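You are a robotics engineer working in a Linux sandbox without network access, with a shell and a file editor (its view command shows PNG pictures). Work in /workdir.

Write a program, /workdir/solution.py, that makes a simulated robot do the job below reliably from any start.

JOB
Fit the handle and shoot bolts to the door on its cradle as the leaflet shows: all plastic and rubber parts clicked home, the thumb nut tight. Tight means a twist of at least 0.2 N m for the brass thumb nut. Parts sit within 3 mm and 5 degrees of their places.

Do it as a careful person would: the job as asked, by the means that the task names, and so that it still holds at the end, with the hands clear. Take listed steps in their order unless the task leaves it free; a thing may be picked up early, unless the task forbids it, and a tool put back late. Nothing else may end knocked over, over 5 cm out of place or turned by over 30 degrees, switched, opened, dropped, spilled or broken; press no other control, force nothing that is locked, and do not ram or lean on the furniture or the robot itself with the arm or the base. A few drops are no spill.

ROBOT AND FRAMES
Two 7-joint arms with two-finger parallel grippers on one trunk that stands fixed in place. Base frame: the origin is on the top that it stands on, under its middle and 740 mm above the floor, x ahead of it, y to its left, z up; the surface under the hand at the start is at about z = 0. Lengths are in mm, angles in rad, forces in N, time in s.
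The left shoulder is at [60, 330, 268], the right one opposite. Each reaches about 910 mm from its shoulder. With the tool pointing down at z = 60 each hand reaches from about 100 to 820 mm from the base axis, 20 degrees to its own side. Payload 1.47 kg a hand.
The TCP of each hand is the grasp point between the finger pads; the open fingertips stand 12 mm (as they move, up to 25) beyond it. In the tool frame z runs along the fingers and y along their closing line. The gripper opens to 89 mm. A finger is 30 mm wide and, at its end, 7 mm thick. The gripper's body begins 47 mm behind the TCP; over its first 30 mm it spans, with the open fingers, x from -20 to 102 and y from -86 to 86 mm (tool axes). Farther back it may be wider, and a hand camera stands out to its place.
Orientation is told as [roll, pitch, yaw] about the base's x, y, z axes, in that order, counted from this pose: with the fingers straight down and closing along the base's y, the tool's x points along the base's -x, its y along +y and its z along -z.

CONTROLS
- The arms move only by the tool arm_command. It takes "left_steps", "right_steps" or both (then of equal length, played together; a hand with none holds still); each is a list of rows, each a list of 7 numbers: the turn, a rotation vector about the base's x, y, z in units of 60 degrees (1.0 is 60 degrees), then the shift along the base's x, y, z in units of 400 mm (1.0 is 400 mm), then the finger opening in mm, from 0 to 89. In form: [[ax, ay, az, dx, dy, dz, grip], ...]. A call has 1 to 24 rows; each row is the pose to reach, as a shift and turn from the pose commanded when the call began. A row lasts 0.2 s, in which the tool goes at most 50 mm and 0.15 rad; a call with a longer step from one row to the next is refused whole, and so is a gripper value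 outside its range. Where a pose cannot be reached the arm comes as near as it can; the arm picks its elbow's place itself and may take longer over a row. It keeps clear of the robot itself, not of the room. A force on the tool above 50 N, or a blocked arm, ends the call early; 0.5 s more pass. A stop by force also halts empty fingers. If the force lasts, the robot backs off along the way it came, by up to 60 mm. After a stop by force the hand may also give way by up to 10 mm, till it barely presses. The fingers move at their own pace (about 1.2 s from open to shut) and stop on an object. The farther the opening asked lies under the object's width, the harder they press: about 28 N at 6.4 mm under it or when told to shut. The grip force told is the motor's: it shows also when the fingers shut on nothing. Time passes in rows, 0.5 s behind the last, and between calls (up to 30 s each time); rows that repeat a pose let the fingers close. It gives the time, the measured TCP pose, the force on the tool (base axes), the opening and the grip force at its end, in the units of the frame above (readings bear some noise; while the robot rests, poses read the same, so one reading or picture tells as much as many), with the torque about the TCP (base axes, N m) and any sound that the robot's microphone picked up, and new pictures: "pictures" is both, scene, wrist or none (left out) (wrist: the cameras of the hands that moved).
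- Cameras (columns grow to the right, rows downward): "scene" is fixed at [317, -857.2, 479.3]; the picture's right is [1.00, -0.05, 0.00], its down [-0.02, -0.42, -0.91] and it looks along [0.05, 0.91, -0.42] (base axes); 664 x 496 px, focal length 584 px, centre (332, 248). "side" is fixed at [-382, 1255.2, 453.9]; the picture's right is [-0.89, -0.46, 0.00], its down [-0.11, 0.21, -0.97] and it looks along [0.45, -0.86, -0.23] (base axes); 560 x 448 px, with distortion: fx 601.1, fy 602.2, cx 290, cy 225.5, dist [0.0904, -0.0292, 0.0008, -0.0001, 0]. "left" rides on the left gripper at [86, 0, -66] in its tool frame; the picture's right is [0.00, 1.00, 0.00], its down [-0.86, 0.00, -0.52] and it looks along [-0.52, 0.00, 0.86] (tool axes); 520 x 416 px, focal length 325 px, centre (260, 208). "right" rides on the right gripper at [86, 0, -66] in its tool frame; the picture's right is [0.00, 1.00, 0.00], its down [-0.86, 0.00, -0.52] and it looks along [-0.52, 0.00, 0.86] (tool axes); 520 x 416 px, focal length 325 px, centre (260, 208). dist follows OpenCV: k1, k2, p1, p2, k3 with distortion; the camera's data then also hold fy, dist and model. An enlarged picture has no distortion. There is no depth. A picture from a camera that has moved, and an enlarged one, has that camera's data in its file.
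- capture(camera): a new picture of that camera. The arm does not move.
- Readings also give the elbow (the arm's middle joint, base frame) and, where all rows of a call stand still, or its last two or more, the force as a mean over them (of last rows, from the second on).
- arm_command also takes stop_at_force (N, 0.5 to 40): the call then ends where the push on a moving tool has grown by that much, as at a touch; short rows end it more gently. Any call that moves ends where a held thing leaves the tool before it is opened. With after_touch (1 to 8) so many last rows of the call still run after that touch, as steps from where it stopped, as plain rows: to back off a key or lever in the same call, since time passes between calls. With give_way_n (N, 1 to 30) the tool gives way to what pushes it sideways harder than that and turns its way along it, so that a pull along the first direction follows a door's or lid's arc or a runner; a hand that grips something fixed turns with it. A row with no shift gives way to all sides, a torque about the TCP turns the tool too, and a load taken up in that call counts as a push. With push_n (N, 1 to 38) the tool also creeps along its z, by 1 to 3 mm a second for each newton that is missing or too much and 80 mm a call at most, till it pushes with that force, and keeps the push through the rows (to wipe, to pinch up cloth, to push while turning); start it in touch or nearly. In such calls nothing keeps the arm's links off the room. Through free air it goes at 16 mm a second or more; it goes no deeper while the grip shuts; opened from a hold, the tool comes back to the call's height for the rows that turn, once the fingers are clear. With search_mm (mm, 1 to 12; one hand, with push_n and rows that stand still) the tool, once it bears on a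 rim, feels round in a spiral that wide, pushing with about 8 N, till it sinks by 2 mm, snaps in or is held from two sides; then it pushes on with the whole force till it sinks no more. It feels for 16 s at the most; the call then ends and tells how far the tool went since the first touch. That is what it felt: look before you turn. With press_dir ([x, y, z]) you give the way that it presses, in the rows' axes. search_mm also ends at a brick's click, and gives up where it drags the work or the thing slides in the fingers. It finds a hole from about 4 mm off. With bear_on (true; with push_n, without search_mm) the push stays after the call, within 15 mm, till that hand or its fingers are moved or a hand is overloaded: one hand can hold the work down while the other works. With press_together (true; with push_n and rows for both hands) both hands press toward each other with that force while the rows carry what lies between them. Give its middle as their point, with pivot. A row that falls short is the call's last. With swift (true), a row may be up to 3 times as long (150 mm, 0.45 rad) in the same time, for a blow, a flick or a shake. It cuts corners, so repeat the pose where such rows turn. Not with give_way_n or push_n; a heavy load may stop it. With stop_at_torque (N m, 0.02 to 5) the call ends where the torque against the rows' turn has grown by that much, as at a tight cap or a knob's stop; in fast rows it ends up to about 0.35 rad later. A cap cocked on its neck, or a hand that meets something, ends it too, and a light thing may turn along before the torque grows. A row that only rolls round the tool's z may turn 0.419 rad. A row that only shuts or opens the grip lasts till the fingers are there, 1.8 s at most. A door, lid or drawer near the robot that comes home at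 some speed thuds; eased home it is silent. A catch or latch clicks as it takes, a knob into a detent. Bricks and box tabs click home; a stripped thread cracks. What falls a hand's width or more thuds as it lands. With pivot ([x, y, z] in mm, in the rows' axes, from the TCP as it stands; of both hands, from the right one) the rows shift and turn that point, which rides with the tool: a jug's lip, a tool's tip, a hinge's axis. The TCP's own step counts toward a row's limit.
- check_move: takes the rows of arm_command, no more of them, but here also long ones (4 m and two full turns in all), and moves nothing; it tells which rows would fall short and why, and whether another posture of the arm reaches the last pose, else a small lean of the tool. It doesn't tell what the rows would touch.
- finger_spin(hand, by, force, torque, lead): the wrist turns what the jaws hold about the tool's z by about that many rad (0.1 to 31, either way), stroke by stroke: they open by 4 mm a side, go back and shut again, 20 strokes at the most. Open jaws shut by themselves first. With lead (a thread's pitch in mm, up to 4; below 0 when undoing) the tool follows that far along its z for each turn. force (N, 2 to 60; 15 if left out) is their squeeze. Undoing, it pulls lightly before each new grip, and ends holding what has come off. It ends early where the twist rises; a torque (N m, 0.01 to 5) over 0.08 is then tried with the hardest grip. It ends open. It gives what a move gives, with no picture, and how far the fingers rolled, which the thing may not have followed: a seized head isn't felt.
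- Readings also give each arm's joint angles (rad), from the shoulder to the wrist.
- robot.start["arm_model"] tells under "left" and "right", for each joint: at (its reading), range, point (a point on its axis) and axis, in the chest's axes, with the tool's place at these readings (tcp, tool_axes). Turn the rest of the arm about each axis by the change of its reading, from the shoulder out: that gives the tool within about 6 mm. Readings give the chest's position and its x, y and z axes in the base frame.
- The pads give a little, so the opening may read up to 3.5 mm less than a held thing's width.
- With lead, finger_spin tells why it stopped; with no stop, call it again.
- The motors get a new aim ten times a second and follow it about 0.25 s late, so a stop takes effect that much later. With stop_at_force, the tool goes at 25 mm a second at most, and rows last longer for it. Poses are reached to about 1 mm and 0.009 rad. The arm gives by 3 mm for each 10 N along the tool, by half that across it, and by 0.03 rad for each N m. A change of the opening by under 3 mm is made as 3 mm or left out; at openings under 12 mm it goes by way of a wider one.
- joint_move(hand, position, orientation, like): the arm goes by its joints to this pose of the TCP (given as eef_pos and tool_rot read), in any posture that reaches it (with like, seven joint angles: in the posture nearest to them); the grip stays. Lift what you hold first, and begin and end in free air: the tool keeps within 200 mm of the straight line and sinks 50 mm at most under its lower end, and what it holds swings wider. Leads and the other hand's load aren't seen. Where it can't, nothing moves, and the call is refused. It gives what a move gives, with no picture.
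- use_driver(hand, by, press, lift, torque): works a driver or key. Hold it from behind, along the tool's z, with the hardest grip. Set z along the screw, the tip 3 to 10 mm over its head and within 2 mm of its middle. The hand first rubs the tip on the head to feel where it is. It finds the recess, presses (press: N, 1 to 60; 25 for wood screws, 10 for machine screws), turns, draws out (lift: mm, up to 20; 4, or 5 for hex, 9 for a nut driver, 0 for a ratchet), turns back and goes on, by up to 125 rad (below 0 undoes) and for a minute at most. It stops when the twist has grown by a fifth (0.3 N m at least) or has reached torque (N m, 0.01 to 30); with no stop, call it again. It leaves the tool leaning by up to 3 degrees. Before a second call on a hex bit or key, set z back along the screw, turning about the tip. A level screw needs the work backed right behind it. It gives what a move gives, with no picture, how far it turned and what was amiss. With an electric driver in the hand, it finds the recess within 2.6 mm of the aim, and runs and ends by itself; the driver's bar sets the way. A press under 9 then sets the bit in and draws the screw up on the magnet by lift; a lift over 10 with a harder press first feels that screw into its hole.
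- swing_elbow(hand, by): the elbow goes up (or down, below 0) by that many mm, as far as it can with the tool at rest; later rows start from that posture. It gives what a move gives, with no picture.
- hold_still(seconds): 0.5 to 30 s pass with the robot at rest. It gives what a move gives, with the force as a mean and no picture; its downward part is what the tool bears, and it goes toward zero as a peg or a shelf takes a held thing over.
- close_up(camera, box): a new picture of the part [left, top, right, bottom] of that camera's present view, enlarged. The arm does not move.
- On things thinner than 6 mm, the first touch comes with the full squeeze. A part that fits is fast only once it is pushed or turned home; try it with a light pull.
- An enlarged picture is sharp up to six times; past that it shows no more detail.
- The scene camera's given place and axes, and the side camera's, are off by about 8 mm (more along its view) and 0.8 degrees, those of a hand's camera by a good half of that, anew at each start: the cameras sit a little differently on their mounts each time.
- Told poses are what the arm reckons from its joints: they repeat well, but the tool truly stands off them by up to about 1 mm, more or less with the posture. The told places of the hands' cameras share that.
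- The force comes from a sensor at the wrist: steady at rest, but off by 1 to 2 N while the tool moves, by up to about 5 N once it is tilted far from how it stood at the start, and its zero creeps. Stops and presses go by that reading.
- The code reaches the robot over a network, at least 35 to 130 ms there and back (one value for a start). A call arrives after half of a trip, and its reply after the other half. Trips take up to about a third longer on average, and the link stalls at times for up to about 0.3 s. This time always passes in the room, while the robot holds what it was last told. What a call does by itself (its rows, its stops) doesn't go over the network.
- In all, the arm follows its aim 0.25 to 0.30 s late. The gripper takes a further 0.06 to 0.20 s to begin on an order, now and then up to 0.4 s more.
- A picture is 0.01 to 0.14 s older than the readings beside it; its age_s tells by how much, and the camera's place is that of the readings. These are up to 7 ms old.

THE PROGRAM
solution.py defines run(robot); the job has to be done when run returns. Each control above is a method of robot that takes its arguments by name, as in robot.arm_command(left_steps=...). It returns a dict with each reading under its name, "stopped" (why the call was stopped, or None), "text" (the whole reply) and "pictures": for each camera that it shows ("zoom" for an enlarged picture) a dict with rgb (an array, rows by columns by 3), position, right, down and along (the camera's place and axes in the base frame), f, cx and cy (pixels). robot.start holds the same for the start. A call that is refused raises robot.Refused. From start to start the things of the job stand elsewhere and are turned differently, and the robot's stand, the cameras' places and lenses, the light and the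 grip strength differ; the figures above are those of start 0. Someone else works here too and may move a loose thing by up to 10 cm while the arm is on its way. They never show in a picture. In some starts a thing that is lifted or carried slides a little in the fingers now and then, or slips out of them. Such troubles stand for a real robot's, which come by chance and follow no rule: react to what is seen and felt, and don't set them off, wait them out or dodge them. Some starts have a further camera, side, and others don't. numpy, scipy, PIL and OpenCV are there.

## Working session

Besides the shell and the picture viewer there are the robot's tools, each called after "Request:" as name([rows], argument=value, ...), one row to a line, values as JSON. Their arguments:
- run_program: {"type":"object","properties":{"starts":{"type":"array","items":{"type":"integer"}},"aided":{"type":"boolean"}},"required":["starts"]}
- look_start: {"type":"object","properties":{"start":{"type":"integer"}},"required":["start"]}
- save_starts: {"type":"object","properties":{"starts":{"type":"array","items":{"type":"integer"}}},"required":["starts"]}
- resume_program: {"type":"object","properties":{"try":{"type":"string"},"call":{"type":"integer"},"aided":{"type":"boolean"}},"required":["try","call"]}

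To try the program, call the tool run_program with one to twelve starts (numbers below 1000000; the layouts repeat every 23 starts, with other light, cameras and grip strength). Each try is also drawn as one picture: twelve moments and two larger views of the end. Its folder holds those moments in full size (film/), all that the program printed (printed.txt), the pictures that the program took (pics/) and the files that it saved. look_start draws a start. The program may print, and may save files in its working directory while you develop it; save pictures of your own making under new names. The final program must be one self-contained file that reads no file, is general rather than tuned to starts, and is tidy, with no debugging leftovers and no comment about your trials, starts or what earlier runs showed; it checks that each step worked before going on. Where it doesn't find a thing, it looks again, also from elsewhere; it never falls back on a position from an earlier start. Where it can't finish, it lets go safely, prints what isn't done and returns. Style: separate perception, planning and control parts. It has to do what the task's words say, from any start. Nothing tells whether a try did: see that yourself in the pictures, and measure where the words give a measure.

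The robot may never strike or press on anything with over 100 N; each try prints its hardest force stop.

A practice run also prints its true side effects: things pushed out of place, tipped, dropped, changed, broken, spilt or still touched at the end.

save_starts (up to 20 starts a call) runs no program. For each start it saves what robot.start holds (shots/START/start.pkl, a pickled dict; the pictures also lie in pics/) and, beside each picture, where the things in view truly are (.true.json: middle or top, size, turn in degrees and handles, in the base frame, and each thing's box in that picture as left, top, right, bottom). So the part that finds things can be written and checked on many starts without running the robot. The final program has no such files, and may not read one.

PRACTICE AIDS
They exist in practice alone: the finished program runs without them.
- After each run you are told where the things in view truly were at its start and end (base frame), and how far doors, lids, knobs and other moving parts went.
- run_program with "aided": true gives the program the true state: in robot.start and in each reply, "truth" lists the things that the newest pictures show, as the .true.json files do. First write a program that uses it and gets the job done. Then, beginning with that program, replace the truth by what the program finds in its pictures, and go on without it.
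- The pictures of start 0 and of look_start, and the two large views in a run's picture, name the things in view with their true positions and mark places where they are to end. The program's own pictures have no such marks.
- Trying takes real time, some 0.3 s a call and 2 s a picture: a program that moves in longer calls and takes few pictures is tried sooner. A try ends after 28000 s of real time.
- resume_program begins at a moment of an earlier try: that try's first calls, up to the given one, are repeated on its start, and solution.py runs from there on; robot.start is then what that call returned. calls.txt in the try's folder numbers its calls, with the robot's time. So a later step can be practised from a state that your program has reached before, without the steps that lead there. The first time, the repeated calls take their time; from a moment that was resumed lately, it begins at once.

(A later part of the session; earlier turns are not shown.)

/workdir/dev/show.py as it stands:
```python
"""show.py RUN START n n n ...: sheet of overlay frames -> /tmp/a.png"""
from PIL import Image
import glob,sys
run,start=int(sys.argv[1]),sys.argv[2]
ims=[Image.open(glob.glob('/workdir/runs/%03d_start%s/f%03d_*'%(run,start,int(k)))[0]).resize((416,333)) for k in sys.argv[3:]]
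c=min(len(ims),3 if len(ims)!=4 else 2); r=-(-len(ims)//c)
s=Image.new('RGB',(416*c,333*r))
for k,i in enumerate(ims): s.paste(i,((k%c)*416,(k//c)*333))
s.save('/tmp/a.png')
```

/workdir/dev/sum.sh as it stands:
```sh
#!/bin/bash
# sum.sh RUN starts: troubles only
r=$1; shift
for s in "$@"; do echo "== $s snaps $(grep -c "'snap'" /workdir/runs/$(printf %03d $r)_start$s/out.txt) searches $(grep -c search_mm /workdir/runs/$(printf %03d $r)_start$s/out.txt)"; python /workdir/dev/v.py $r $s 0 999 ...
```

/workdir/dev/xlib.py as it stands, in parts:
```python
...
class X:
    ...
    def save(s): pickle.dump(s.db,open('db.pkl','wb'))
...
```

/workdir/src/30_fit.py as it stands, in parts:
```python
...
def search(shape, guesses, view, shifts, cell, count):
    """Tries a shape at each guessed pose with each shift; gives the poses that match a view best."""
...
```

```bash
cd /workdir && ls runs | tail -14 && S="122 123 124 125 126 127 128 129 130 131 132 133"; bash dev/sum.sh 55 $S | grep -v "inspect False" | head -120; for s in $S; do echo -n "$s: snaps $(grep -o "snap" runs/055_start$s/out.txt | wc -l) pops $(grep -o "pop" runs/055_start$s/out.txt | wc -l) thuds $(grep -o "thud" runs/055_start$s/out.txt | wc -l) "; tail -1 runs/055_start$s/out.txt; done
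```

```text
054_start120
054_start121
055_start122
055_start123
055_start124
055_start125
055_start126
055_start127
055_start128
055_start129
055_start130
055_start131
055_start132
055_start133
== 122 snaps 9 searches 3
1046 the thumb nut resists 0.26 N m, 0.0 mm above its seat
1090   < lower False 0.0s
== 123 snaps 9 searches 0
364 the fingers don't hold the shoot bolt as they should
420 the left arm was stopped: row 14 (row 14: the arm would meet the other arm; short by 4.0 mm and 0.035 rad)
682 the fingers don't hold the guide as they should
863 the right arm was stopped: stopped (right hand): the held thing left the tool; the commanded pose is now the measured one
1213 the thumb nut resists 0.31 N m, -0.1 mm above its seat
== 124 snaps 9 searches 1
186 == make_room guide@[148.3 -233.2 7.0 y-133.2 t90.0] ()
189 == make_room guide@[148.8 -233.3 7.0 y-133.4 t90.0] ()
189   < shove (right [164.5 -256.4 34.9 y30.0 t148.2] [-20.0, 34.6, 0.0] False) 2.5s
1026 the thumb nut resists 0.27 N m, -1.4 mm above its seat
== 125 snaps 9 searches 1
190 == make_room guide@[246.0 -587.4 12.8 y-8.0 t179.9] ()
195 == make_room guide@[246.3 -587.3 12.8 y-8.1 t179.8] ()
195   < shove (right [282.6 -595.7 30.1 y-90.0 t154.8] [-90.0, 0.0, 0.0] False) 2.1s
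988 the thumb nut resists 0.27 N m, -0.2 mm above its seat
== 126 snaps 9 searches 3
#126 t206.7 joint  r 375.2,74.6,121.8 -0.019,0.002,-1.148 F-1.5,0.1,-1.5 g0.0/22 stopped (right hand): the held thing left the tool {'heard': 'thud'}
208 the right arm was stopped: stopped (right hand): the held thing left the tool; the commanded pose is now the measured one
242 the left arm was stopped: stopped (left hand): the held thing left the tool; the commanded pose is now the measured one
443 the left arm was stopped: stopped (left hand): the held thing left the tool; the commanded pose is now the measured one
1304 the thumb nut resists 0.26 N m, -0.3 mm above its seat
1330 the right arm was stopped: stopped (right hand): the held thing left the tool; the commanded pose is now the measured one
== 127 snaps 9 searches 3
729 the fingers did not shut on the guide as they should
1296 the thumb nut resists 0.27 N m, -0.2 mm above its seat
      2 1334   < lower False 0.0s
== 128 snaps 9 searches 0
1064 the thumb nut resists 0.27 N m, 0.1 mm above its seat
== 129 snaps 9 searches 4
186 the door slipped or met something on its way
273 the right arm was stopped: stopped (right hand): the held thing left the tool; the commanded pose is now the measured one
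1116 the thumb nut resists 0.26 N m, 0.1 mm above its seat
1121 == make_room buffer@[64.4 -56.3 7.8 y86.6 t90.1] (B[318.9 -126.2 64.0 y-0.0 t0.0] B[319.0 173.8 64.0 y-0.0 t0.0])
1129 == make_room buffer@[64.3 -55.8 7.8 y86.6 t90.2] (B[318.9 -126.2 64.0 y-0.0 t0.0] B[319.0 173.8 64.0 y-0.0 t0.0])
1129   < shove (left [59.5 -53.9 45.8 y-93.4 t148.2] [59.9, -3.5, 0.0] True) 6.4s
1265 == make_room buffer@[64.2 -54.9 7.8 y89.5 t90.2] (B[319.0 173.8 64.0 y-0.0 t0.0])
1272 == make_room buffer@[64.5 -54.9 7.8 y89.6 t90.3] (B[319.0 173.8 64.0 y-0.0 t0.0])
1272   < shove (left [59.6 -53.3 45.7 y-90.4 t148.2] [60.0, -0.5, 0.0] True) 6.6s
1324 == make_room buffer@[62.1 -56.4 7.9 y89.4 t89.9] (B[319.0 173.8 64.0 y-0.0 t0.0])
1329 == make_room buffer@[62.0 -56.5 7.9 y89.4 t89.8] (B[319.0 173.8 64.0 y-0.0 t0.0])
1329   < shove (left [33.2 -74.8 30.2 y-60.0 t154.8] [77.9, 45.0, 0.0] False) 6.1s
== 130 snaps 9 searches 8
#206 t306.3 joint  l 443.2,273.3,130.2 -0.001,0.003,2.344 F0.9,0.1,-0.2 g12.4/1 stopped (left hand): the held thing left the tool {'heard': 'thud'}
307 the left arm was stopped: stopped (left hand): the held thing left the tool; the commanded pose is now the measured one
393 the fingers don't hold the shoot bolt as they should
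#303 t470.4 arm_c {'push_n': 25, 'give_way_n': 2} l 233.9,122.4,109.0 0.007,0.017,-3.14 F-0.5,1.4,23.4 g0.0/22  {'heard': 'snap, pop'}
      3 933   < lower False 0.0s
993 the thumb nut did not go into its place
1008 the left hand did not get there: stopped in row 1 (left hand): the held thing left the tool; the commanded pose is now the measured one
1107 the fingers don't hold the thumb nut as they should
1372 the thumb nut resists 0.29 N m, -0.3 mm above its seat
== 131 snaps 9 searches 2
85 no camera can be brought to see [ 279. -366.    0.]
809 the right arm was stopped: stopped (right hand): the held thing left the tool; the commanded pose is now the measured one
1014 the thumb nut resists 0.27 N m, 0.0 mm above its seat
1141 the right arm was stopped: stopped (right hand): the held thing left the tool; the commanded pose is now the measured one
== 132 snaps 9 searches 5
564   < pick False 0.1s
579   < press False 0.1s
877   < lower False 0.0s
1084 the thumb nut resists 0.27 N m, 0.1 mm above its seat
1211   < lower False 0.0s
== 133 snaps 9 searches 1
      3 870   < lower False 0.0s
915 the washer did not go into its place
1133 the thumb nut resists 0.26 N m, 0.1 mm above its seat
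1151 the right arm was stopped: stopped (right hand): the held thing left the tool; the commanded pose is now the measured one
122: snaps 9 pops 0 thuds 0 All steps are done.
123: snaps 9 pops 0 thuds 0 All steps are done.
124: snaps 9 pops 0 thuds 0 All steps are done.
125: snaps 9 pops 0 thuds 0 All steps are done.
126: snaps 9 pops 0 thuds 1 All steps are done.
127: snaps 9 pops 0 thuds 0 All steps are done.
128: snaps 9 pops 0 thuds 0 All steps are done.
129: snaps 9 pops 0 thuds 0 All steps are done.
130: snaps 10 pops 1 thuds 1 All steps are done.
131: snaps 9 pops 0 thuds 0 All steps are done.
132: snaps 9 pops 0 thuds 0 All steps are done.
133: snaps 9 pops 0 thuds 0 All steps are done.
```

View /workdir/runs/055_start123/film.png

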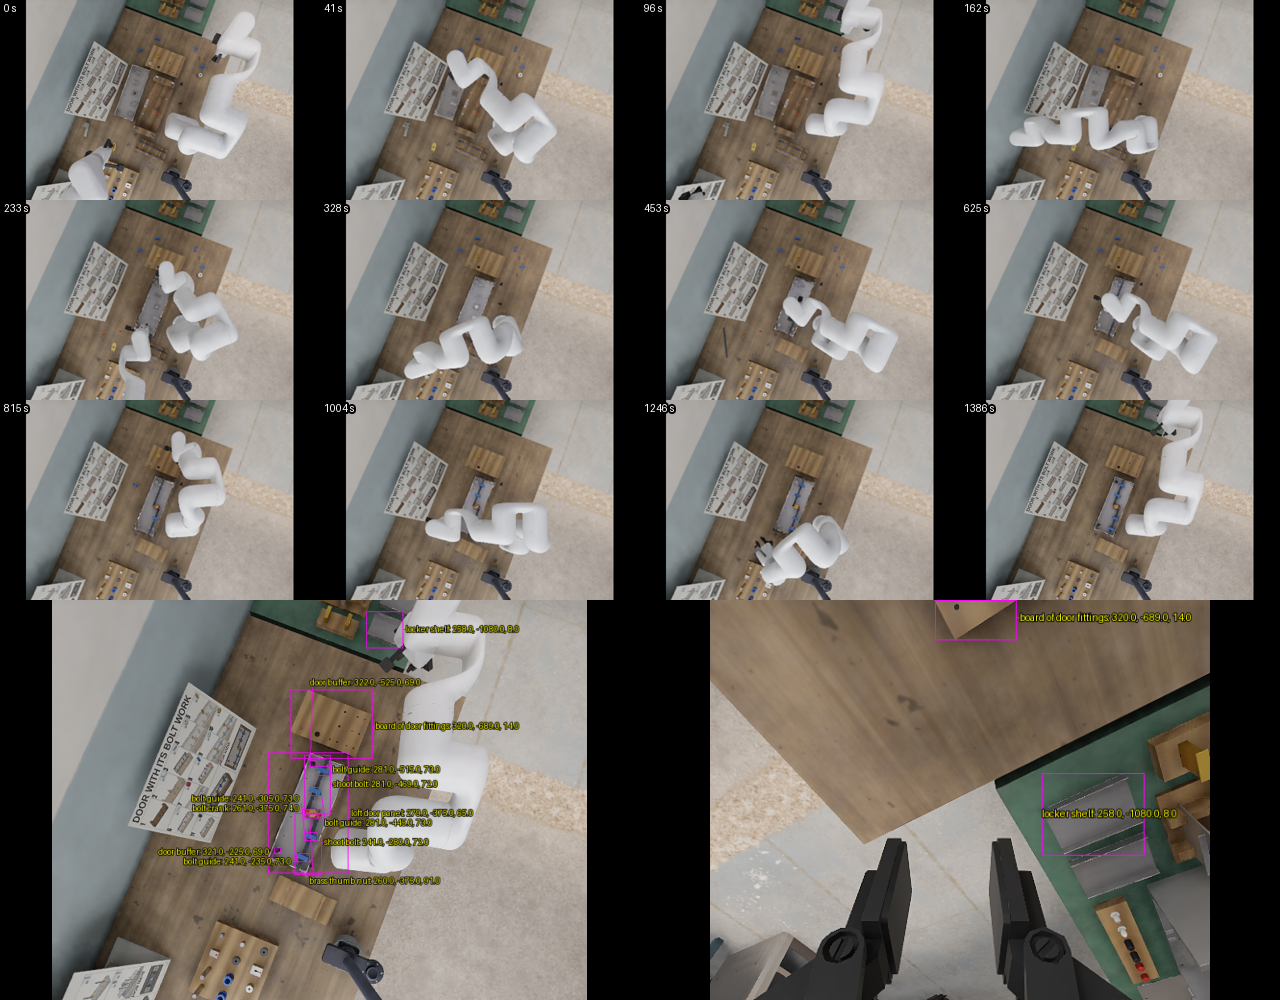

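```bash
cd /workdir && python dev/v.py 55 132 500 585 1 | cut -c1-190 | head -40; echo =====; grep merit runs/055_start123/out.txt | tr '\n' ' '; ls runs/055_start123/pics | tail -8
```

```text
  > fit Fit([314.5 -295.6 7.0 y32.5 t90.0] s0.71 n209) f127 share (1.00) misfit 1.6
  > pose_in_hand Fit([279.8 55.4 105.5 y0.2 t0.1] s0.58 n194) f128 share (0.83) misfit 0.4
  > fit Fit([274.8 122.6 52.1 y-0.1 t0.0] s0.50 n239) f129
  seat shift [-0.21 -3.04  0.  ]
#317 t530.6 arm_c {saf: 3} r 280.3,75.6,98.2 0.005,-0.611,-1.571 F0.2,-1.0,0.7 g38.1/28 STOP 4 (right hand): F
#318 t532.1 arm_c {'push_n': 6, 'give_way_n': 1.5} r 280.3,75.8,98.0 0.007,-0.621,-1.572 F1.4,-1.3,4.6 g38.1/28
#320 t534.2 arm_c {saf: 3} r 279.9,77.1,96.8 0.005,-0.618,-1.571 F0.2,-0.9,0.0 g38.1/28 STOP 2 (right hand): F
#321 t545.3 arm_c {'push_n': 8, 'search_mm': 3} r 279.9,76.4,90.9 -0.003,-0.632,-1.553 F-0.3,-0.4,0.1 g38.1/28 STOP 4 (right hand): sank {'the right tool went since the first touch': [-0.3, 
  > fit Fit([280.6 53.4 71.6 y0.0 t0.4] s0.66 n194) f130 share (1.00) misfit 1.3
  > fit Fit([275.9 122.2 52.1 y-0.0 t0.0] s0.58 n206) f131
  seat shift [ 0.92 -3.44  0.  ]
  < journey (1.42 Grip(r [280.7 53.2 101.9 y0.0 t179.6] w14/30 room2.1 hold[0.0, 0.0, 4.6]) Grip(r [240.0 195.7 103.0 y-0.0 t180.0] w14/23 room3.3 hold[-0.0, 0.0, 4.6] -> [240.0 195.7 72.7 y
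  > fit Fit([280.1 54.9 71.6 y-179.3 t0.6] s0.72 n203) f132 share (0.96) misfit 1.8
#331 t559.5 arm_c {saf: 4} r 279.8,54.4,102.0 -0.012,-0.004,-3.131 F0.2,-1.5,0.1 g13.9/28 STOP 3 (right hand): F
#332 t560.8 arm_c {saf: 4} r 279.8,54.4,102.0 -0.012,-0.006,-3.131 F0.2,-1.2,-0.1 g13.9/28 STOP 3 (right hand): F
#333 t562.0 arm_c {saf: 4} r 279.7,54.4,102.0 -0.014,-0.005,-3.13 F0.3,-1.1,0.0 g13.9/27 STOP 3 (right hand): F
564   < pick False 0.1s
564 == press guide@[279.7 54.8 71.6 y-179.3 t0.9] B[280.8 52.2 70.2 y-0.0 t0.0]
564   < touch (right [280.8 52.2 108.0 y-0.0 t180.0]) 0.0s
#339 t571.5 arm_c {'push_n': 13, 'give_way_n': 2} r 280.4,52.9,108.3 -0.002,0.003,3.14 F0.0,-0.9,10.2 g0.0/22
#340 t573.4 arm_c {'push_n': 25, 'give_way_n': 2} r 280.4,52.7,108.1 -0.01,0.003,3.142 F-1.5,-2.9,24.9 g0.0/22
#341 t575.3 arm_c {'push_n': 37, 'give_way_n': 2} r 280.5,52.7,108.1 -0.012,0.0,3.141 F-0.7,-1.7,34.9 g0.0/22
579   < press False 0.1s
579 == inspect guide@[479.6 -282.0 7.0 y43.3 t90.1]
  > pose_from_one Fit([482.7 -281.5 7.0 y43.6 t89.9] s0.64 n264) f133 share (0.94) misfit 3.2
  < journey (14.94 Grip(r [468.9 -266.9 28.9 y-46.2 t125.1] w38/54 room2.9 hold[-0.0, 7.6, -0.2]) Grip(r [279.8 -36.2 92.9 y-90.0 t145.0] w38/47 room2.3 hold[0.0, 7.6, -0.2] -> [279.8 -14.4 
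=====
  > merit shoot bolt 0.56   > merit shoot bolt 0.62   > merit clip 0.74   > merit clip 0.84   > merit bolt guide 0.78   > merit bolt guide 0.81   > merit bolt guide 0.80   > merit bolt guide 0.11   > merit thumb nut 0.85   > merit buffer 0.76   > merit buffer 0.85   > merit bolt guide 0.86 893_zoom.json
893_zoom.png
894_zoom.json
894_zoom.png
895_zoom.json
895_zoom.png
896_zoom.json
896_zoom.png
```

```bash
cd /workdir && grep "^#321" runs/055_start132/out.txt | grep -o "heard.*"; python - <<'EOF'
from PIL import Image
d='runs/055_start123/pics/'
im=Image.new('RGB',(1040,832))
for k,n in enumerate((893,894,895,896)): im.paste(Image.open(d+'%d_zoom.png'%n),(520*(k%2),416*(k//2)))
im.save('/tmp/a.png')
EOF
python dev/v.py 55 130 900 1125 1 | cut -c1-170 | grep -v "saf: 3" | head -70
```

```text
heard': 'snap'}
  > pose_from_one Fit([349.9 -316.0 0.0 y0.0 t0.1] s0.74 n174) f191 share (0.94) misfit 2.2
  < journey (0.97 Grip(l [348.1 -312.8 29.3 y-60.0 t170.0] w25/41 room1.8 hold[0.0, 0.7, 4.1]) Grip(l [258.3 121.8 120.8 y30.2 t170.0] w25/34 room8.4 hold[-0.0, 0.7, 4.1]
  > fit Fit([349.8 -315.7 0.0 y-150.0 t0.1] s0.81 n175) f192 share (0.86) misfit 0.4
  > pose_in_hand Fit([261.5 123.5 122.8 y-59.9 t0.1] s0.56 n113) f193 share (1.00) misfit 0.7
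  > fit Fit([259.1 123.6 66.2 y0.4 t0.3] s0.69 n191) f194 share (0.93) misfit 0.1
  seat shift [-2.4 -0.1  0. ]
#603 t916.0 arm_c {'push_n': 6, 'give_way_n': 1.5} l 256.1,121.6,130.0 0.003,0.178,-2.616 F0.9,1.6,5.3 g24.0/28
#606 t922.8 arm_c {'push_n': 8, 'search_mm': 3} l 256.9,124.0,122.8 0.005,0.173,-2.62 F0.8,-0.1,0.0 g24.0/28 STOP 4 (left hand): sank {'the left tool went since the first
#609 t931.6 arm_c {'push_n': 8, 'search_mm': 3} l 256.9,125.6,122.3 0.021,0.169,-2.616 F0.5,-2.6,-1.0 g24.0/28 STOP 4 (left hand): sank {'the left tool went since the fir
933   < lower False 0.0s
  > pose_in_hand Fit([261.8 122.8 122.4 y-60.0 t0.1] s0.58 n135) f195 share (1.00) misfit 0.7
  > fit Fit([259.4 124.7 66.2 y-0.0 t0.3] s0.61 n189) f196 share (0.87) misfit 0.3
  seat shift [-2.11  0.95  0.  ]
#618 t939.8 arm_c {'push_n': 6, 'give_way_n': 1.5} l 255.7,123.4,130.9 -0.002,0.176,-2.616 F0.3,-0.8,2.4 g24.0/28
#621 t958.0 arm_c {'push_n': 8, 'search_mm': 3} l 251.2,118.1,125.0 -0.005,0.183,-2.604 F0.2,0.2,-0.4 g24.0/27 STOP 4 (left hand): sank {'the left tool went since the fir
960   < lower False 0.0s
  > pose_in_hand Fit([263.0 123.3 123.5 y-59.7 t15.0] s0.67 n135) f197 share (0.98) misfit 3.8
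  < placement Grip(l [262.0 126.0 120.2 y45.2 t174.8] w25/34 room7.9 hold[-1.2, -0.3, 3.2]) 0.0s
  > pose_in_hand Fit([260.8 123.7 122.6 y-44.8 t0.3] s0.68 n135) f198 share (0.98) misfit 0.4
  > fit Fit([259.9 125.2 66.2 y0.6 t0.3] s0.64 n192) f199 share (0.95) misfit 0.0
  seat shift [-1.59  1.42  0.  ]
#632 t967.3 arm_c {'push_n': 6, 'give_way_n': 1.5} l 262.3,127.3,129.6 -0.002,-0.091,-2.36 F0.5,1.1,5.9 g24.0/28
#635 t983.1 arm_c {'push_n': 8, 'search_mm': 3} l 257.9,119.8,122.1 -0.002,-0.086,-2.356 F0.2,0.6,0.6 g24.0/27 STOP 4 (left hand): sank {'the left tool went since the fir
985   < lower False 0.0s
986 == recover left
  < placement Grip(l [435.4 118.4 29.4 y75.0 t174.8] w26/35 room2.8 hold[-1.2, -0.1, 3.0]) 0.1s
993 the thumb nut did not go into its place
993 == inspect thumb nut@[436.3 115.8 2.4 y-15.0 t0.1]
  > pose_from_one Fit([436.0 117.9 -0.0 y0.0 t0.1] s0.80 n168) f200 share (1.00) misfit 3.2
  > pose_from_two Fit([436.0 118.0 0.2 y-0.0 t0.8] s0.75 n350) f201 f202 share (1.00 0.81) misfit 0.4
  < journey (0.29 Grip(l [436.0 117.9 27.6 y-30.0 t179.9] w25/41 room2.0 hold[-0.0, -0.0, 2.0]) Grip(l [261.5 123.7 119.1 y-59.8 t180.0] w25/34 room7.9 hold[-0.0, 0.0, 2.
  > fit Fit([435.4 118.4 -0.0 y-120.0 t0.1] s0.83 n175) f203 share (0.82) misfit 0.8
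#654 t1006.5 arm_c  l 434.8,118.7,65.7 0.003,0.003,2.618 F0.7,0.2,-0.7 g0.0/20 STOP 1 (left hand): the held thing left the tool
1007 == recover left
1008 the left hand did not get there: stopped in row 1 (left hand): the held thing left the tool; the commanded pose is now the measured one
1008 == inspect thumb nut@[434.7 118.7 1.7 y-120.0 t0.2]
  > pose_from_one Fit([444.2 135.4 12.2 y116.7 t90.0] s0.09 n181) f204 share (0.01) misfit 27.7
  > pose_from_two Fit([443.9 135.7 12.7 y114.2 t86.5] s0.09 n348) f205 f206 share (0.01 0.03) misfit 26.7
  scan 1.6s: ?thumb nut 0.20 [204,-64,24] t90; ?bush 0.23 [382,-48,15] t90; ?bush 0.22 [333,140,25] t90; ?bush 0.24 [333,110,25] t90; ?bush 0.23 [346,302,73] t90; ?washer
1012   < inspect False 2.8s
1012 == inspect thumb nut@[447.9 150.6 -0.1 y0.0 t0.0]
  > pose_from_one Fit([448.3 149.4 12.6 y-180.0 t179.8] s0.73 n217) f207 share (1.00) misfit 28.0
  < journey (14.01 Grip(l [448.4 133.1 25.4 y89.7 t115.0] w25/41 room1.3 hold[-0.0, -6.9, -2.0]) Grip(l [448.0 171.1 29.6 y90.0 t155.0] w25/34 room0.9 hold[-0.0, -6.9, -2
  > fit Fit([448.6 150.0 12.6 y-0.1 t179.7] s0.79 n178) f208 share (1.00) misfit 0.7
  > pose_in_hand Fit([447.6 158.6 36.7 y-0.1 t90.1] s0.76 n160) f209 share (0.70) misfit 0.5
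  > fit Fit([448.7 156.8 12.4 y0.8 t90.3] s0.71 n219) f210 share (1.00) misfit 1.9
  < journey (4.85 Grip(l [449.1 133.5 26.0 y90.8 t114.7] w25/41 room2.0 hold[-0.0, 2.9, 0.0]) Grip(l [265.0 137.0 114.7 y75.2 t155.0] w25/34 room2.1 hold[-0.0, 2.9, 0.0] 
  > fit Fit([448.8 157.5 12.4 y0.6 t90.3] s0.75 n174) f211 share (0.99) misfit 0.7
  > pose_in_hand Fit([261.0 123.9 121.1 y-14.9 t0.1] s0.75 n130) f212 share (0.88) misfit 0.4
  > fit Fit([260.6 123.6 66.2 y1.0 t0.3] s0.65 n192) f213 share (0.56) misfit 0.2
  seat shift [-0.92 -0.17  0.  ]
#697 t1068.4 arm_c {'push_n': 6, 'give_way_n': 1.5} l 264.3,136.2,124.0 0.0,-0.436,-1.831 F0.0,-0.6,3.8 g24.0/28
#700 t1080.0 arm_c {'push_n': 8, 'search_mm': 3} l 261.4,125.7,116.6 0.0,-0.438,-1.835 F-0.1,0.4,2.2 g24.0/28 STOP 4 (left hand): sank {'the left tool went since the firs
  > fit Fit([260.5 123.5 91.0 y-14.8 t0.0] s0.18 n175) f214 share (0.24) misfit 0.1
1083 == inspect thumb nut@[260.6 123.6 91.0 y-14.8 t0.0]
  > pose_from_one Fit([262.5 124.7 85.0 y0.0 t0.0] s0.44 n157) f215 share (0.40) misfit 6.4
  > pose_from_two Fit([261.1 124.8 91.2 y-14.8 t1.9] s0.24 n350) f216 f217 share (0.37 0.12) misfit 1.4
  scan 3.1s: ?thumb nut 0.20 [204,-64,24] t90; ?bush 0.23 [382,-48,15] t90; ?bush 0.22 [333,140,25] t90; ?bush 0.24 [333,110,25] t90; ?bush 0.23 [346,302,73] t90; ?washer
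1088   < inspect False 4.7s
1088 == inspect thumb nut@[241.7 74.5 53.9 y-0.0 t0.1]
  > pose_from_one Fit([241.5 75.1 53.9 y-0.0 t0.2] s0.80 n175) f218 share (0.98) misfit 0.6
  < journey (1.08 Grip(l [241.5 75.1 83.5 y-30.0 t179.8] w25/36 room3.9 hold[-0.0, -0.0, 4.0]) Grip(l [261.5 123.7 121.1 y-29.8 t180.0] w25/34 room9.9 hold[-0.0, 0.0, 4.0
  > fit Fit([240.9 75.0 54.0 y-120.0 t0.1] s0.69 n171) f219 share (0.90) misfit 0.6
#722 t1104.8 joint  l 241.1,74.8,153.0 0.0,-0.007,2.622 F0.8,0.4,-0.4 g0.0/20 stopped (left hand): the held thing left the tool
1106 == recover left
1107 the fingers don't hold the thumb nut as they should
1107 == inspect thumb nut@[240.5 75.1 55.7 y-119.8 t0.4]
  > pose_from_one Fit([240.9 71.8 66.6 y-180.0 t179.9] s0.77 n199) f220 share (0.83) misfit 30.9
  > pose_from_two Fit([241.9 71.2 70.8 y180.0 t178.6] s0.75 n401) f221 f222 share (0.80 1.00) misfit 4.6
  < journey (15.19 Grip(l [229.6 71.3 85.4 y-179.8 t156.3] w25/41 room2.6 hold[-0.0, -1.8, 8.8]) Grip(l [436.0 47.3 25.9 y90.0 t115.0] w25/34 room1.8 hold[0.0, -1.8, 8.8]
```

View /tmp/a.png

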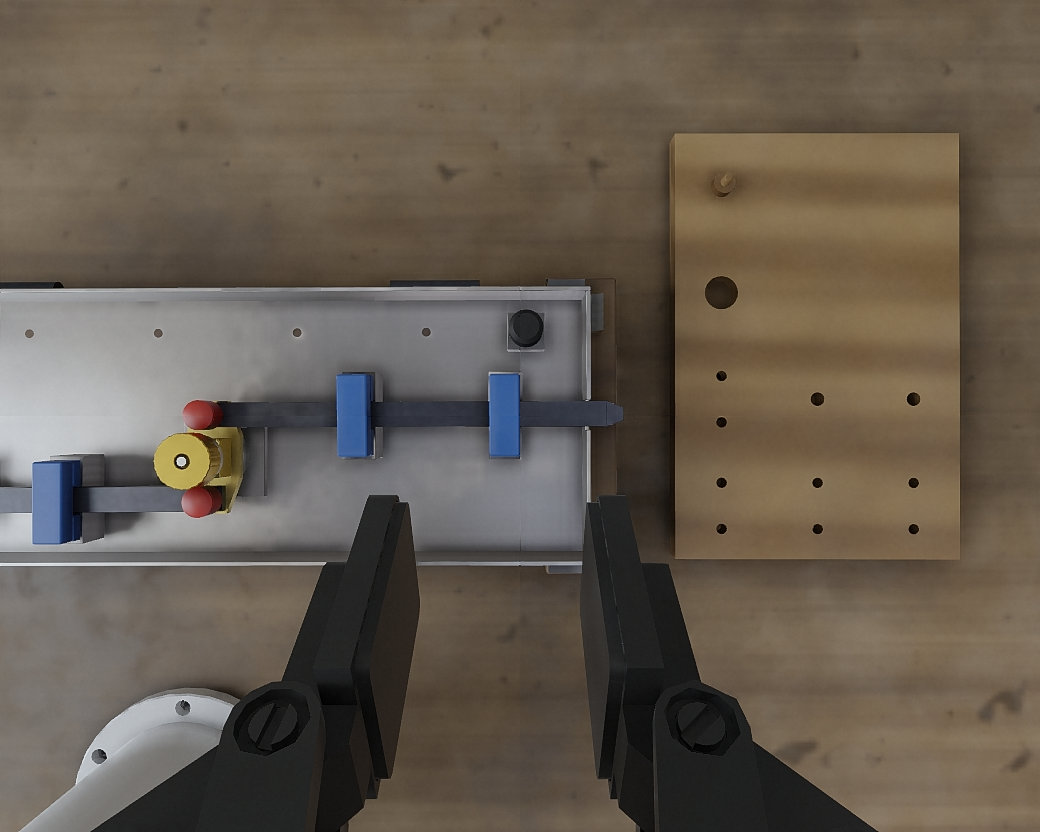

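```bash
cd /workdir && cat > dev/lowers.py <<'EOF'
import glob,re,numpy as np,collections,sys
rows=[]
for f in sorted(glob.glob('/workdir/runs/0*_start*/out.txt')):
    run=int(f.split('/')[-2][:3])
    if run<48 or run in(49,50,51,52): continue
    L=open(f).read().split('\n'); kind=None
    for i,l in enumerate(L):
        m=re.match(r'== pick (.*?)@',l)
        if m: kind=m.group(1)
        m=re.match(r'== lower (\w+) \[([-\d.]+) ([-\d.]+) ([-\d.]+) y([-\d.]+) t([-\d.]+)\]',l)
        if m:
            t=np.array(m.groups()[1:4],float); yaw=np.radians(float(m.group(5))); last=None; n=0; s=0
            for j in range(i+1,len(L)):
                if not L[j].startswith('#'): break
                k=re.search(r' [lr] ([-\d.]+),([-\d.]+),([-\d.]+) ',L[j])
                if k: last=np.array(k.groups(),float)
                n+='push_n' in L[j]; s+='search_mm' in L[j]
            ok='lower True' in L[j]
            nxt=next((x for x in L[j:j+8] if x.startswith('  > fit')),'')
            sc=re.search(r' s([\d.]+) n',nxt)
            if last is None: continue
            d=last-t; ex=np.array([np.cos(yaw),np.sin(yaw),0]); ey=np.array([-ex[1],ex[0],0])
            rows.append((f.split('/')[-2],kind,m.group(1),t[2]>60,n,s,ok,d@ex,d@ey,d[2],float(sc.group(1)) if sc and ok else -1,180-float(m.group(6))))
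by=collections.defaultdict(list)
for r in rows:
    if r[3]: by[r[1]].append(r)
for k,rs in by.items():
    p=[r for r in rs if r[4] and r[6] and np.hypot(r[7],r[8])<6]
    print(k,len(rs),'pushed',sum(r[4]>0 for r in rs),'searched',sum(r[5]>0 for r in rs),'failed',sum(not r[6] for r in rs),
      'shift to camera %.1f+-%.1f across %.1f+-%.1f'%(np.mean([r[7] for r in p]),np.std([r[7] for r in p]),np.mean([r[8] for r in p]),np.std([r[8] for r in p])) if p else '')
print('astray but accepted')
for r in rows:
    if r[6] and np.hypot(r[7],r[8])>4.5: print(r[:6],np.round(r[7:],2))
EOF
python dev/lowers.py
```

```text
handle 49 pushed 27 searched 0 failed 1 shift to camera 0.0+-0.8 across -0.2+-0.8
bush 46 pushed 24 searched 6 failed 0 shift to camera 0.3+-1.1 across 0.0+-0.6
crank 50 pushed 10 searched 3 failed 0 shift to camera -0.8+-1.0 across -0.2+-0.6
shoot bolt 97 pushed 12 searched 2 failed 0 shift to camera -0.4+-0.6 across -0.0+-0.8
clip 95 pushed 30 searched 13 failed 3 shift to camera -0.4+-1.2 across 0.2+-1.2
bolt guide 241 pushed 136 searched 58 failed 16 shift to camera 0.9+-1.1 across 0.2+-0.7
washer 51 pushed 11 searched 0 failed 7 shift to camera -0.4+-0.5 across -0.1+-0.3
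thumb nut 48 pushed 11 searched 6 failed 3 shift to camera 0.1+-1.1 across -0.4+-0.7
buffer 93 pushed 53 searched 19 failed 1 shift to camera 0.2+-1.3 across 0.0+-0.8
astray but accepted
('053_start92', 'bolt guide', 'left', np.True_, 3, 2) [-0.16  6.7   1.4   0.13 41.2 ]
('054_start121', 'buffer', 'right', np.True_, 2, 1) [-5.2   0.78  0.1   0.32 10.  ]
('055_start130', 'thumb nut', 'left', np.True_, 2, 1) [-10.98  -0.34   1.3    0.18  24.9 ]
```

```bash
cd /workdir && python dev/v.py 55 133 835 965 1 | cut -c1-200 | grep -v "push_n': 6" | head -50; python dev/v.py 55 123 395 450 2 | cut -c1-220 | head -30
```

```text
#591 t836.5 arm_c {'push_n': 25, 'give_way_n': 2} r 280.3,-514.5,107.9 -0.007,0.007,1.576 F-1.8,2.3,23.7 g0.0/22  {'heard': 'snap'}
838 done: click the guides home
838 == fit_parts washer (B[259.5 -376.2 82.0 y0.0 t0.0])
838 == inspect washer@[426.4 -657.7 18.6 y-0.0 t0.2]
  > pose_from_one Fit([424.5 -650.4 13.7 y-0.0 t0.1] s0.75 n153) f197 share (1.00) misfit 9.0
  < journey (6.09 Grip(r [424.5 -650.5 40.9 y-75.0 t179.9] w22/38 room1.1 hold[0.0, 0.0, 1.5]) Grip(r [259.5 -376.2 112.2 y15.0 t180.0] w22/31 room2.6 hold[0.0, -0.0, 1.5] -> [259.5 -376.2 85.0 y-75.0
  > fit Fit([424.5 -647.6 13.8 y-165.0 t0.3] s0.71 n130) f198 share (1.00) misfit 2.8
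#599 t846.9 arm_c {saf: 3} r 424.5,-647.5,38.4 0.0,-0.004,1.833 F-0.1,0.3,0.7 g38.0/0 STOP 12 (right hand): F
  > pose_in_hand Fit([255.9 -376.2 125.3 y-75.2 t6.6] s0.56 n126) f199 share (0.94) misfit 4.9
  < placement Grip(r [258.6 -375.5 108.4 y-180.0 t173.5] w22/27 room10.4 hold[0.6, 3.8, -2.1]) 0.0s
  > pose_in_hand Fit([258.8 -376.4 121.0 y90.3 t0.1] s0.52 n123) f200 share (0.79) misfit 1.2
  > fit Fit([260.8 -374.5 66.1 y0.3 t0.3] s0.71 n224) f201 share (0.75) misfit 0.2
  seat shift [1.29 1.64 0.  ]
#609 t860.9 arm_c {saf: 3} r 260.9,-373.9,113.9 0.0,0.113,-0.004 F0.1,0.1,0.2 g21.1/28 STOP 5 (right hand): F
#612 t864.0 arm_c {saf: 3} r 261.8,-374.1,113.1 0.0,0.113,0.005 F0.0,0.3,0.0 g21.1/28 STOP 2 (right hand): F
#615 t867.2 arm_c {saf: 3} r 262.7,-373.8,112.4 0.0,0.113,0.005 F0.1,0.4,0.2 g21.1/28 STOP 2 (right hand): F
#618 t870.5 arm_c {saf: 3} r 264.1,-374.4,112.4 0.0,0.113,0.005 F0.2,0.4,0.3 g21.1/28 STOP 2 (right hand): F
870   < lower False 0.0s
  > pose_in_hand Fit([259.2 -375.8 121.5 y90.4 t6.8] s0.60 n123) f202 share (0.71) misfit 1.7
  > fit Fit([260.9 -374.5 66.1 y0.3 t0.3] s0.72 n223) f203 share (0.77) misfit 0.2
  seat shift [1.43 1.68 0.  ]
#625 t878.3 arm_c {saf: 3} r 264.5,-374.8,111.8 0.003,0.23,-0.002 F0.3,0.5,-0.1 g21.1/27 STOP 5 (right hand): F
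#628 t881.4 arm_c {saf: 3} r 265.5,-374.7,111.2 0.003,0.23,-0.002 F0.4,0.3,0.3 g21.1/28 STOP 2 (right hand): F
#631 t884.6 arm_c {saf: 3} r 266.6,-374.4,111.2 0.003,0.23,-0.002 F0.2,0.2,0.4 g21.1/28 STOP 2 (right hand): F
#634 t887.8 arm_c {saf: 3} r 267.0,-374.5,111.2 0.003,0.23,-0.002 F0.2,0.3,0.5 g21.1/28 STOP 2 (right hand): F
888   < lower False 0.0s
  > pose_in_hand Fit([259.4 -375.8 121.6 y89.9 t18.2] s0.56 n123) f204 share (0.78) misfit 2.3
  > fit Fit([260.9 -374.3 66.1 y0.1 t0.3] s0.73 n218) f205 share (0.77) misfit 0.3
  seat shift [1.44 1.85 0.  ]
#641 t895.6 arm_c {saf: 3} r 266.4,-375.0,110.4 -0.007,0.431,-0.009 F0.2,0.6,0.8 g21.1/28 STOP 5 (right hand): F
#644 t898.8 arm_c {saf: 3} r 267.5,-375.1,110.3 -0.007,0.431,-0.009 F0.4,0.5,0.3 g21.1/29 STOP 2 (right hand): F
#647 t902.2 arm_c {saf: 3} r 269.1,-375.0,109.9 -0.007,0.431,-0.009 F0.7,0.4,0.2 g21.1/28 STOP 2 (right hand): F
#650 t905.4 arm_c {saf: 3} r 269.9,-375.2,109.8 -0.007,0.431,-0.009 F0.5,0.4,0.1 g21.1/28 STOP 2 (right hand): F
905   < lower False 0.0s
908 == recover right
  < placement Grip(r [437.8 -369.5 32.6 y-105.0 t155.2] w23/32 room3.9 hold[-0.1, 4.0, -0.3]) 0.2s
#655 t913.0 arm_c {saf: 3} r 437.9,-369.6,29.3 -0.004,0.431,1.305 F-0.3,0.9,0.7 g21.1/28 STOP 11 (right hand): F
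915 the washer did not go into its place
915 == inspect washer@[436.1 -376.1 6.3 y164.9 t0.2]
  > pose_from_one Fit([434.6 -379.2 -0.3 y0.0 t0.1] s0.65 n161) f206 share (1.00) misfit 7.5
  > pose_from_two Fit([434.4 -379.8 1.0 y0.1 t3.4] s0.59 n338) f207 f208 share (0.99 1.00) misfit 2.1
  < journey (6.25 Grip(r [434.6 -379.2 26.9 y-45.0 t179.9] w22/38 room1.2 hold[0.0, 0.0, 1.5]) Grip(r [259.5 -376.2 112.2 y-15.0 t180.0] w22/31 room2.2 hold[0.0, 0.0, 1.5] -> [259.5 -376.2 85.0 y-105.
  > fit Fit([433.4 -379.4 -0.3 y-135.0 t0.1] s0.85 n171) f209 share (1.00) misfit 1.2
#665 t926.1 arm_c {saf: 3} r 433.5,-379.2,24.5 -0.002,0.0,2.356 F0.3,0.0,0.5 g38.0/0 STOP 12 (right hand): F
  > pose_in_hand Fit([258.7 -375.9 123.8 y-104.9 t0.3] s0.83 n123) f210 share (0.88) misfit 0.3
  > fit Fit([259.0 -374.9 66.1 y0.3 t0.3] s0.74 n258) f211 share (0.78) misfit 0.2
  seat shift [-0.45  1.25  0.  ]
  > fit Fit([259.0 -374.9 82.1 y-105.0 t0.2] s0.84 n161) f212 share (0.96) misfit 0.1
  > fit Fit([259.0 -374.8 66.1 y0.0 t0.3] s0.78 n180) f213 share (0.83) misfit 0.3
  seat shift [-0.47  1.4   0.  ]
#260 t396.0 arm_c  l 152.9,-123.2,42.8 -0.047,0.311,-0.064 F-0.1,1.0,0.1 g12.0/28
#261 t396.8 arm_c  l 152.6,-122.8,73.0 -0.044,0.313,-0.063 F0.1,0.6,-1.4 g12.0/28
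#262 t397.8 arm_c  l 153.3,-122.7,137.7 -0.044,0.312,-0.061 F0.0,0.8,-1.0 g12.0/27
#263 t399.0 arm_c  l 262.4,-123.3,138.0 -0.044,0.314,-0.063 F-0.2,0.7,-0.9 g12.0/28
#264 joint_move REFUSED it found no way there; nothing moved
#265 t403.2 arm_c  l 263.7,-226.5,145.3 -0.017,0.192,0.84 F0.1,0.8,-1.1 g12.0/28
#266 t406.6 arm_c  l 242.6,-304.6,160.0 -0.012,0.295,1.494 F0.1,0.9,-0.7 g12.0/28  {'left hand out of reach, approached as far as the arm can': 'row 14 (row 14: the arm would meet the other arm; short by 4.0 mm and 0.035
#267 t407.4 arm_c  l 245.0,-297.2,159.1 -0.021,0.283,1.431 F-0.4,0.8,-0.8 g12.0/28
#268 t408.4 arm_c  l 248.2,-291.2,157.1 -0.028,0.269,1.373 F0.0,0.8,-0.8 g12.0/28
#269 t409.2 arm_c  l 249.4,-285.1,156.5 -0.031,0.251,1.328 F-0.1,0.6,-0.9 g12.0/28
#270 t410.1 arm_c  l 251.7,-279.0,154.5 -0.032,0.251,1.284 F0.0,1.3,-0.9 g12.0/28
410 == recover left
#271 t410.9 arm_c  l 252.6,-278.6,182.6 -0.032,0.25,1.284 F0.4,0.8,-0.8 g12.0/28
  < placement Grip(l [632.6 -8.8 31.3 y-60.0 t162.0] w14/23 room2.9 hold[53.3, 0.0, 1.9]) 0.3s
#272 t413.9 joint  l 632.4,-9.0,181.2 0.001,0.314,2.094 F-0.3,0.8,-0.7 g12.0/28
#273 t415.1 arm_c  l 633.6,-9.8,73.1 0.0,0.316,2.095 F0.4,0.7,0.3 g12.0/28
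#274 t417.8 arm_c {saf: 3} l 632.8,-9.8,28.8 0.002,0.312,2.094 F-0.5,0.9,0.9 g12.0/28 STOP 11 (left hand): F
#275 t419.6 arm_c  l 632.6,-8.5,28.7 0.002,0.312,2.094 F0.2,0.7,0.1 g24.5/0
#276 t420.5 arm_c  l 632.5,-8.6,82.9 0.002,0.312,2.094 F-0.1,0.9,-0.4 g24.5/0
420 the left arm was stopped: row 14 (row 14: the arm would meet the other arm; short by 4.0 mm and 0.035 rad)
420 == inspect shoot bolt@[91.8 -72.8 16.9 y-2.9 t0.0]
#277 t422.6 joint  l 184.9,-94.3,212.4 -0.002,0.25,1.569 F-0.2,1.0,-0.3 g24.5/0
  > pose_from_one Fit([94.4 -73.8 16.4 y-2.6 t0.2] s0.63 n247) f102 share (0.99) misfit 2.9
  < journey (9.07 Grip(r [152.2 -79.6 41.2 y176.0 t167.4] w12/28 room4.8 hold[62.3, 0.3, -0.1]) Grip(r [241.9 -317.6 99.1 y-91.0 t167.2] w12/21 room1.8 hold[62.3, 0.3, -0.1] -> [239.1 -375.6 74.2 y90.4 t0.0])) 0.3s
#279 t426.0 joint  l 488.7,131.3,251.0 0.119,0.128,3.098 F-0.2,0.6,-0.1 g24.5/0
#280 t427.8 joint  l 496.9,563.1,292.9 0.086,0.0,-1.541 F0.5,0.9,-0.2 g24.5/0
#281 t430.2 joint  l 169.6,825.6,330.0 -0.002,-0.002,0.0 F0.2,1.0,0.1 g24.5/0
#282 t432.1 joint  r 445.1,-554.7,265.8 -0.003,-0.079,-1.29 F0.5,0.3,0.1 g0.0/21
#283 t434.1 joint  r 397.0,-200.3,182.9 0.049,-0.152,-0.668 F0.5,0.3,0.2 g0.0/21
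#284 t435.8 joint  r 151.7,-79.8,95.5 0.138,-0.171,-0.066 F0.3,0.1,0.4 g0.0/22
```

```bash
cd /workdir && for f in runs/04[368]_*/out.txt runs/05[345]_*/out.txt; do echo -n "$(echo $f | cut -d/ -f2) "; grep -A60 "== fit_parts washer" $f | grep -m1 "pose_from_one" | sed 's/.*pose_from_one//' | cut -c1-110; echo; done | grep -v "^$" | awk '{z=$10; if (z<20.5 || z>23.5) print}' | head -30; grep -n "BOARD = \|BOARD_TOP =\|WASHER = " -A4 src/20_shapes.py | head -30; grep -m3 "best_fit" runs/055_start133/out.txt | cut -c1-200; grep "> best_fit" runs/055_start133/out.txt | tail -3 | cut -c1-200
```

```text
043_start52  share (1.00) misfit 1.3
043_start53  share (1.00) misfit 1.9
043_start54  share (1.00) misfit 7.4
043_start55  share (1.00) misfit 1.6
043_start56  share (1.00) misfit 11.2
043_start57  share (1.00) misfit 0.9
043_start58  share (1.00) misfit 7.8
043_start59  share (1.00) misfit 10.9
043_start60  share (1.00) misfit 8.1
043_start61  share (1.00) misfit 1.1
043_start62  share (1.00) misfit 7.2
043_start63  share (1.00) misfit 1.7
046_start101  share (1.00) misfit 1.1
046_start102  share (1.00) misfit 1.8
046_start104 
046_start105  share (1.00) misfit 8.1
046_start107  share (1.00) misfit 0.8
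046_start109  share (1.00) misfit 1.2
046_start43  share (1.00) misfit 1.8
046_start44  share (1.00) misfit 7.9
046_start89  share (1.00) misfit 1.2
046_start90  share (1.00) misfit 7.4
046_start93  share (1.00) misfit 1.2
046_start98  share (1.00) misfit 0.6
048_start66  share (1.00) misfit 0.9
048_start67 
048_start68  share (1.00) misfit 2.5
048_start76  share (1.00) misfit 1.1
048_start77 
048_start78 
274:WASHER = Kind("washer", 1, washer_shape(), PALE, 0, [(0, 0)], [Pinch((0, 0, 1.5), X, 22, 0, 1.2)], True)
275-NUT = Kind("thumb nut", 1, nut_shape(), BRASS, 0, [(0, 0), (90, 90), (180, 90)],
276-           [Pinch((0, 0, 8), X, 24.8, 0, 4.6), Pinch((0, 0, 6.3), Z, 12.6, 5, 5, X)])
277-BUFFER = Kind("buffer", 2, buffer_shape(), BLACK, 0, [(90, 90), (180, 90), (0, 0), (50, 90), (135, 90)],
278-              [Pinch((0, 0, 7.5), X, 16, 0, 7.5), Pinch((0, 0, -3), X, 7, 0, 2.8), Pinch((0, 0, 5), Z, 24, 3, 3, X)])
  > best_fit [270.8 -372.8 0.0 y0.0 t0.0] = Fit([273.2 -375.3 -0.0 y0.0 t0.0] s0.60 n3624) f042_best_fit f043_best_fit
  > best_fit [545.2 -351.3 0.0 y0.0 t0.0] = Fit([545.1 -347.8 -0.0 y1.0 t0.0] s0.86 n227) f044_best_fit f045_best_fit
  > best_fit [315.2 176.7 0.0 y0.0 t0.0] = Fit([313.2 175.9 -0.2 y-0.1 t0.0] s0.70 n449) f046_best_fit f047_best_fit
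  > best_fit [335.3 -708.6 0.0 y0.7 t0.0] = Fit([335.9 -709.3 0.0 y0.4 t0.0] s0.84 n268) f159_best_fit
  > best_fit [335.9 -709.3 0.0 y0.4 t0.0] = Fit([335.8 -708.8 0.1 y0.2 t0.0] s0.81 n271) f180_best_fit
  > best_fit [333.8 -706.8 0.1 y0.2 t0.0] = Fit([334.4 -706.8 0.1 y0.2 t0.0] s0.83 n290) f234_best_fit
```

```bash
cd /workdir && for f in runs/04[368]_*/out.txt runs/05[345]_*/out.txt; do echo -n "$(echo $f | cut -d/ -f2) "; grep -A60 "== fit_parts washer" $f | grep -m1 "pose_from_one \[" | sed 's/.*Fit(\[//' | cut -c1-50; echo; done | grep -v "^$" | awk 'NF>3{n++; z=$4; if (z<20.5 || z>23.5) print} END{print n}' | head -30; grep -n "def board_shape" -A14 src/20_shapes.py; python dev/show.py 55 133 197 198 199
```

```text
043_start54 409.4 -632.9 13.7 y-0.0 t0.1] s0.81 n145) f210_pos
043_start58 411.5 -133.6 13.7 y-0.0 t0.1] s0.73 n155) f174_pos
046_start102 409.1 -633.8 20.2 y0.0 t0.1] s0.61 n160) f173_pose
046_start44 410.1 -431.3 13.7 y-0.0 t0.2] s0.78 n145) f186_pos
046_start98 392.2 -233.4 19.8 y0.0 t0.2] s0.78 n152) f188_pose
053_start86 558.8 362.1 -0.1 y-0.0 t0.0] s0.32 n44) f165_pose_
054_start120 556.0 -472.2 1.0 y-0.0 t0.0] s0.33 n43) f206_pose_
055_start123 338.5 -221.1 -0.3 y0.0 t0.0] s0.69 n36) f208_pose_
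055_start129 400.8 -217.3 20.4 y-0.0 t0.1] s0.61 n149) f180_pos
055_start133 424.5 -650.4 13.7 y-0.0 t0.1] s0.75 n153) f197_pos
67
65:def board_shape():
66-    s = Shape(6.0).box(-120, 120, -80, 80, 0, BOARD_TOP, "top")
67-    s.spacing = 1.2
68-    for x, y in GUIDE_STANDS:
69-        s.circle(2.8, BOARD_TOP, x - 13, y).circle(2.8, BOARD_TOP, x + 13, y)
70-    for x, y in BUFFER_STANDS:
71-        s.circle(3.7, BOARD_TOP, x, y)
72-    s.circle(9.2, BOARD_TOP, 30, 54)
73-    return s.cylinder(6, BOARD_TOP, 21, *WASHER_PEG, "", 8).cylinder(2.6, 21, 31, *WASHER_PEG, "", 8)
74-
75-
76-def rack_shape():
77-    s = Shape(4.0).box(-105, 105, -44.2, 44.2, 0, 7, "top")
78-    for x in (-60, 60):
79-        s.box(x - 4, x + 4, -42.3, 42.3, 7, RACK_TOP, "top")
```

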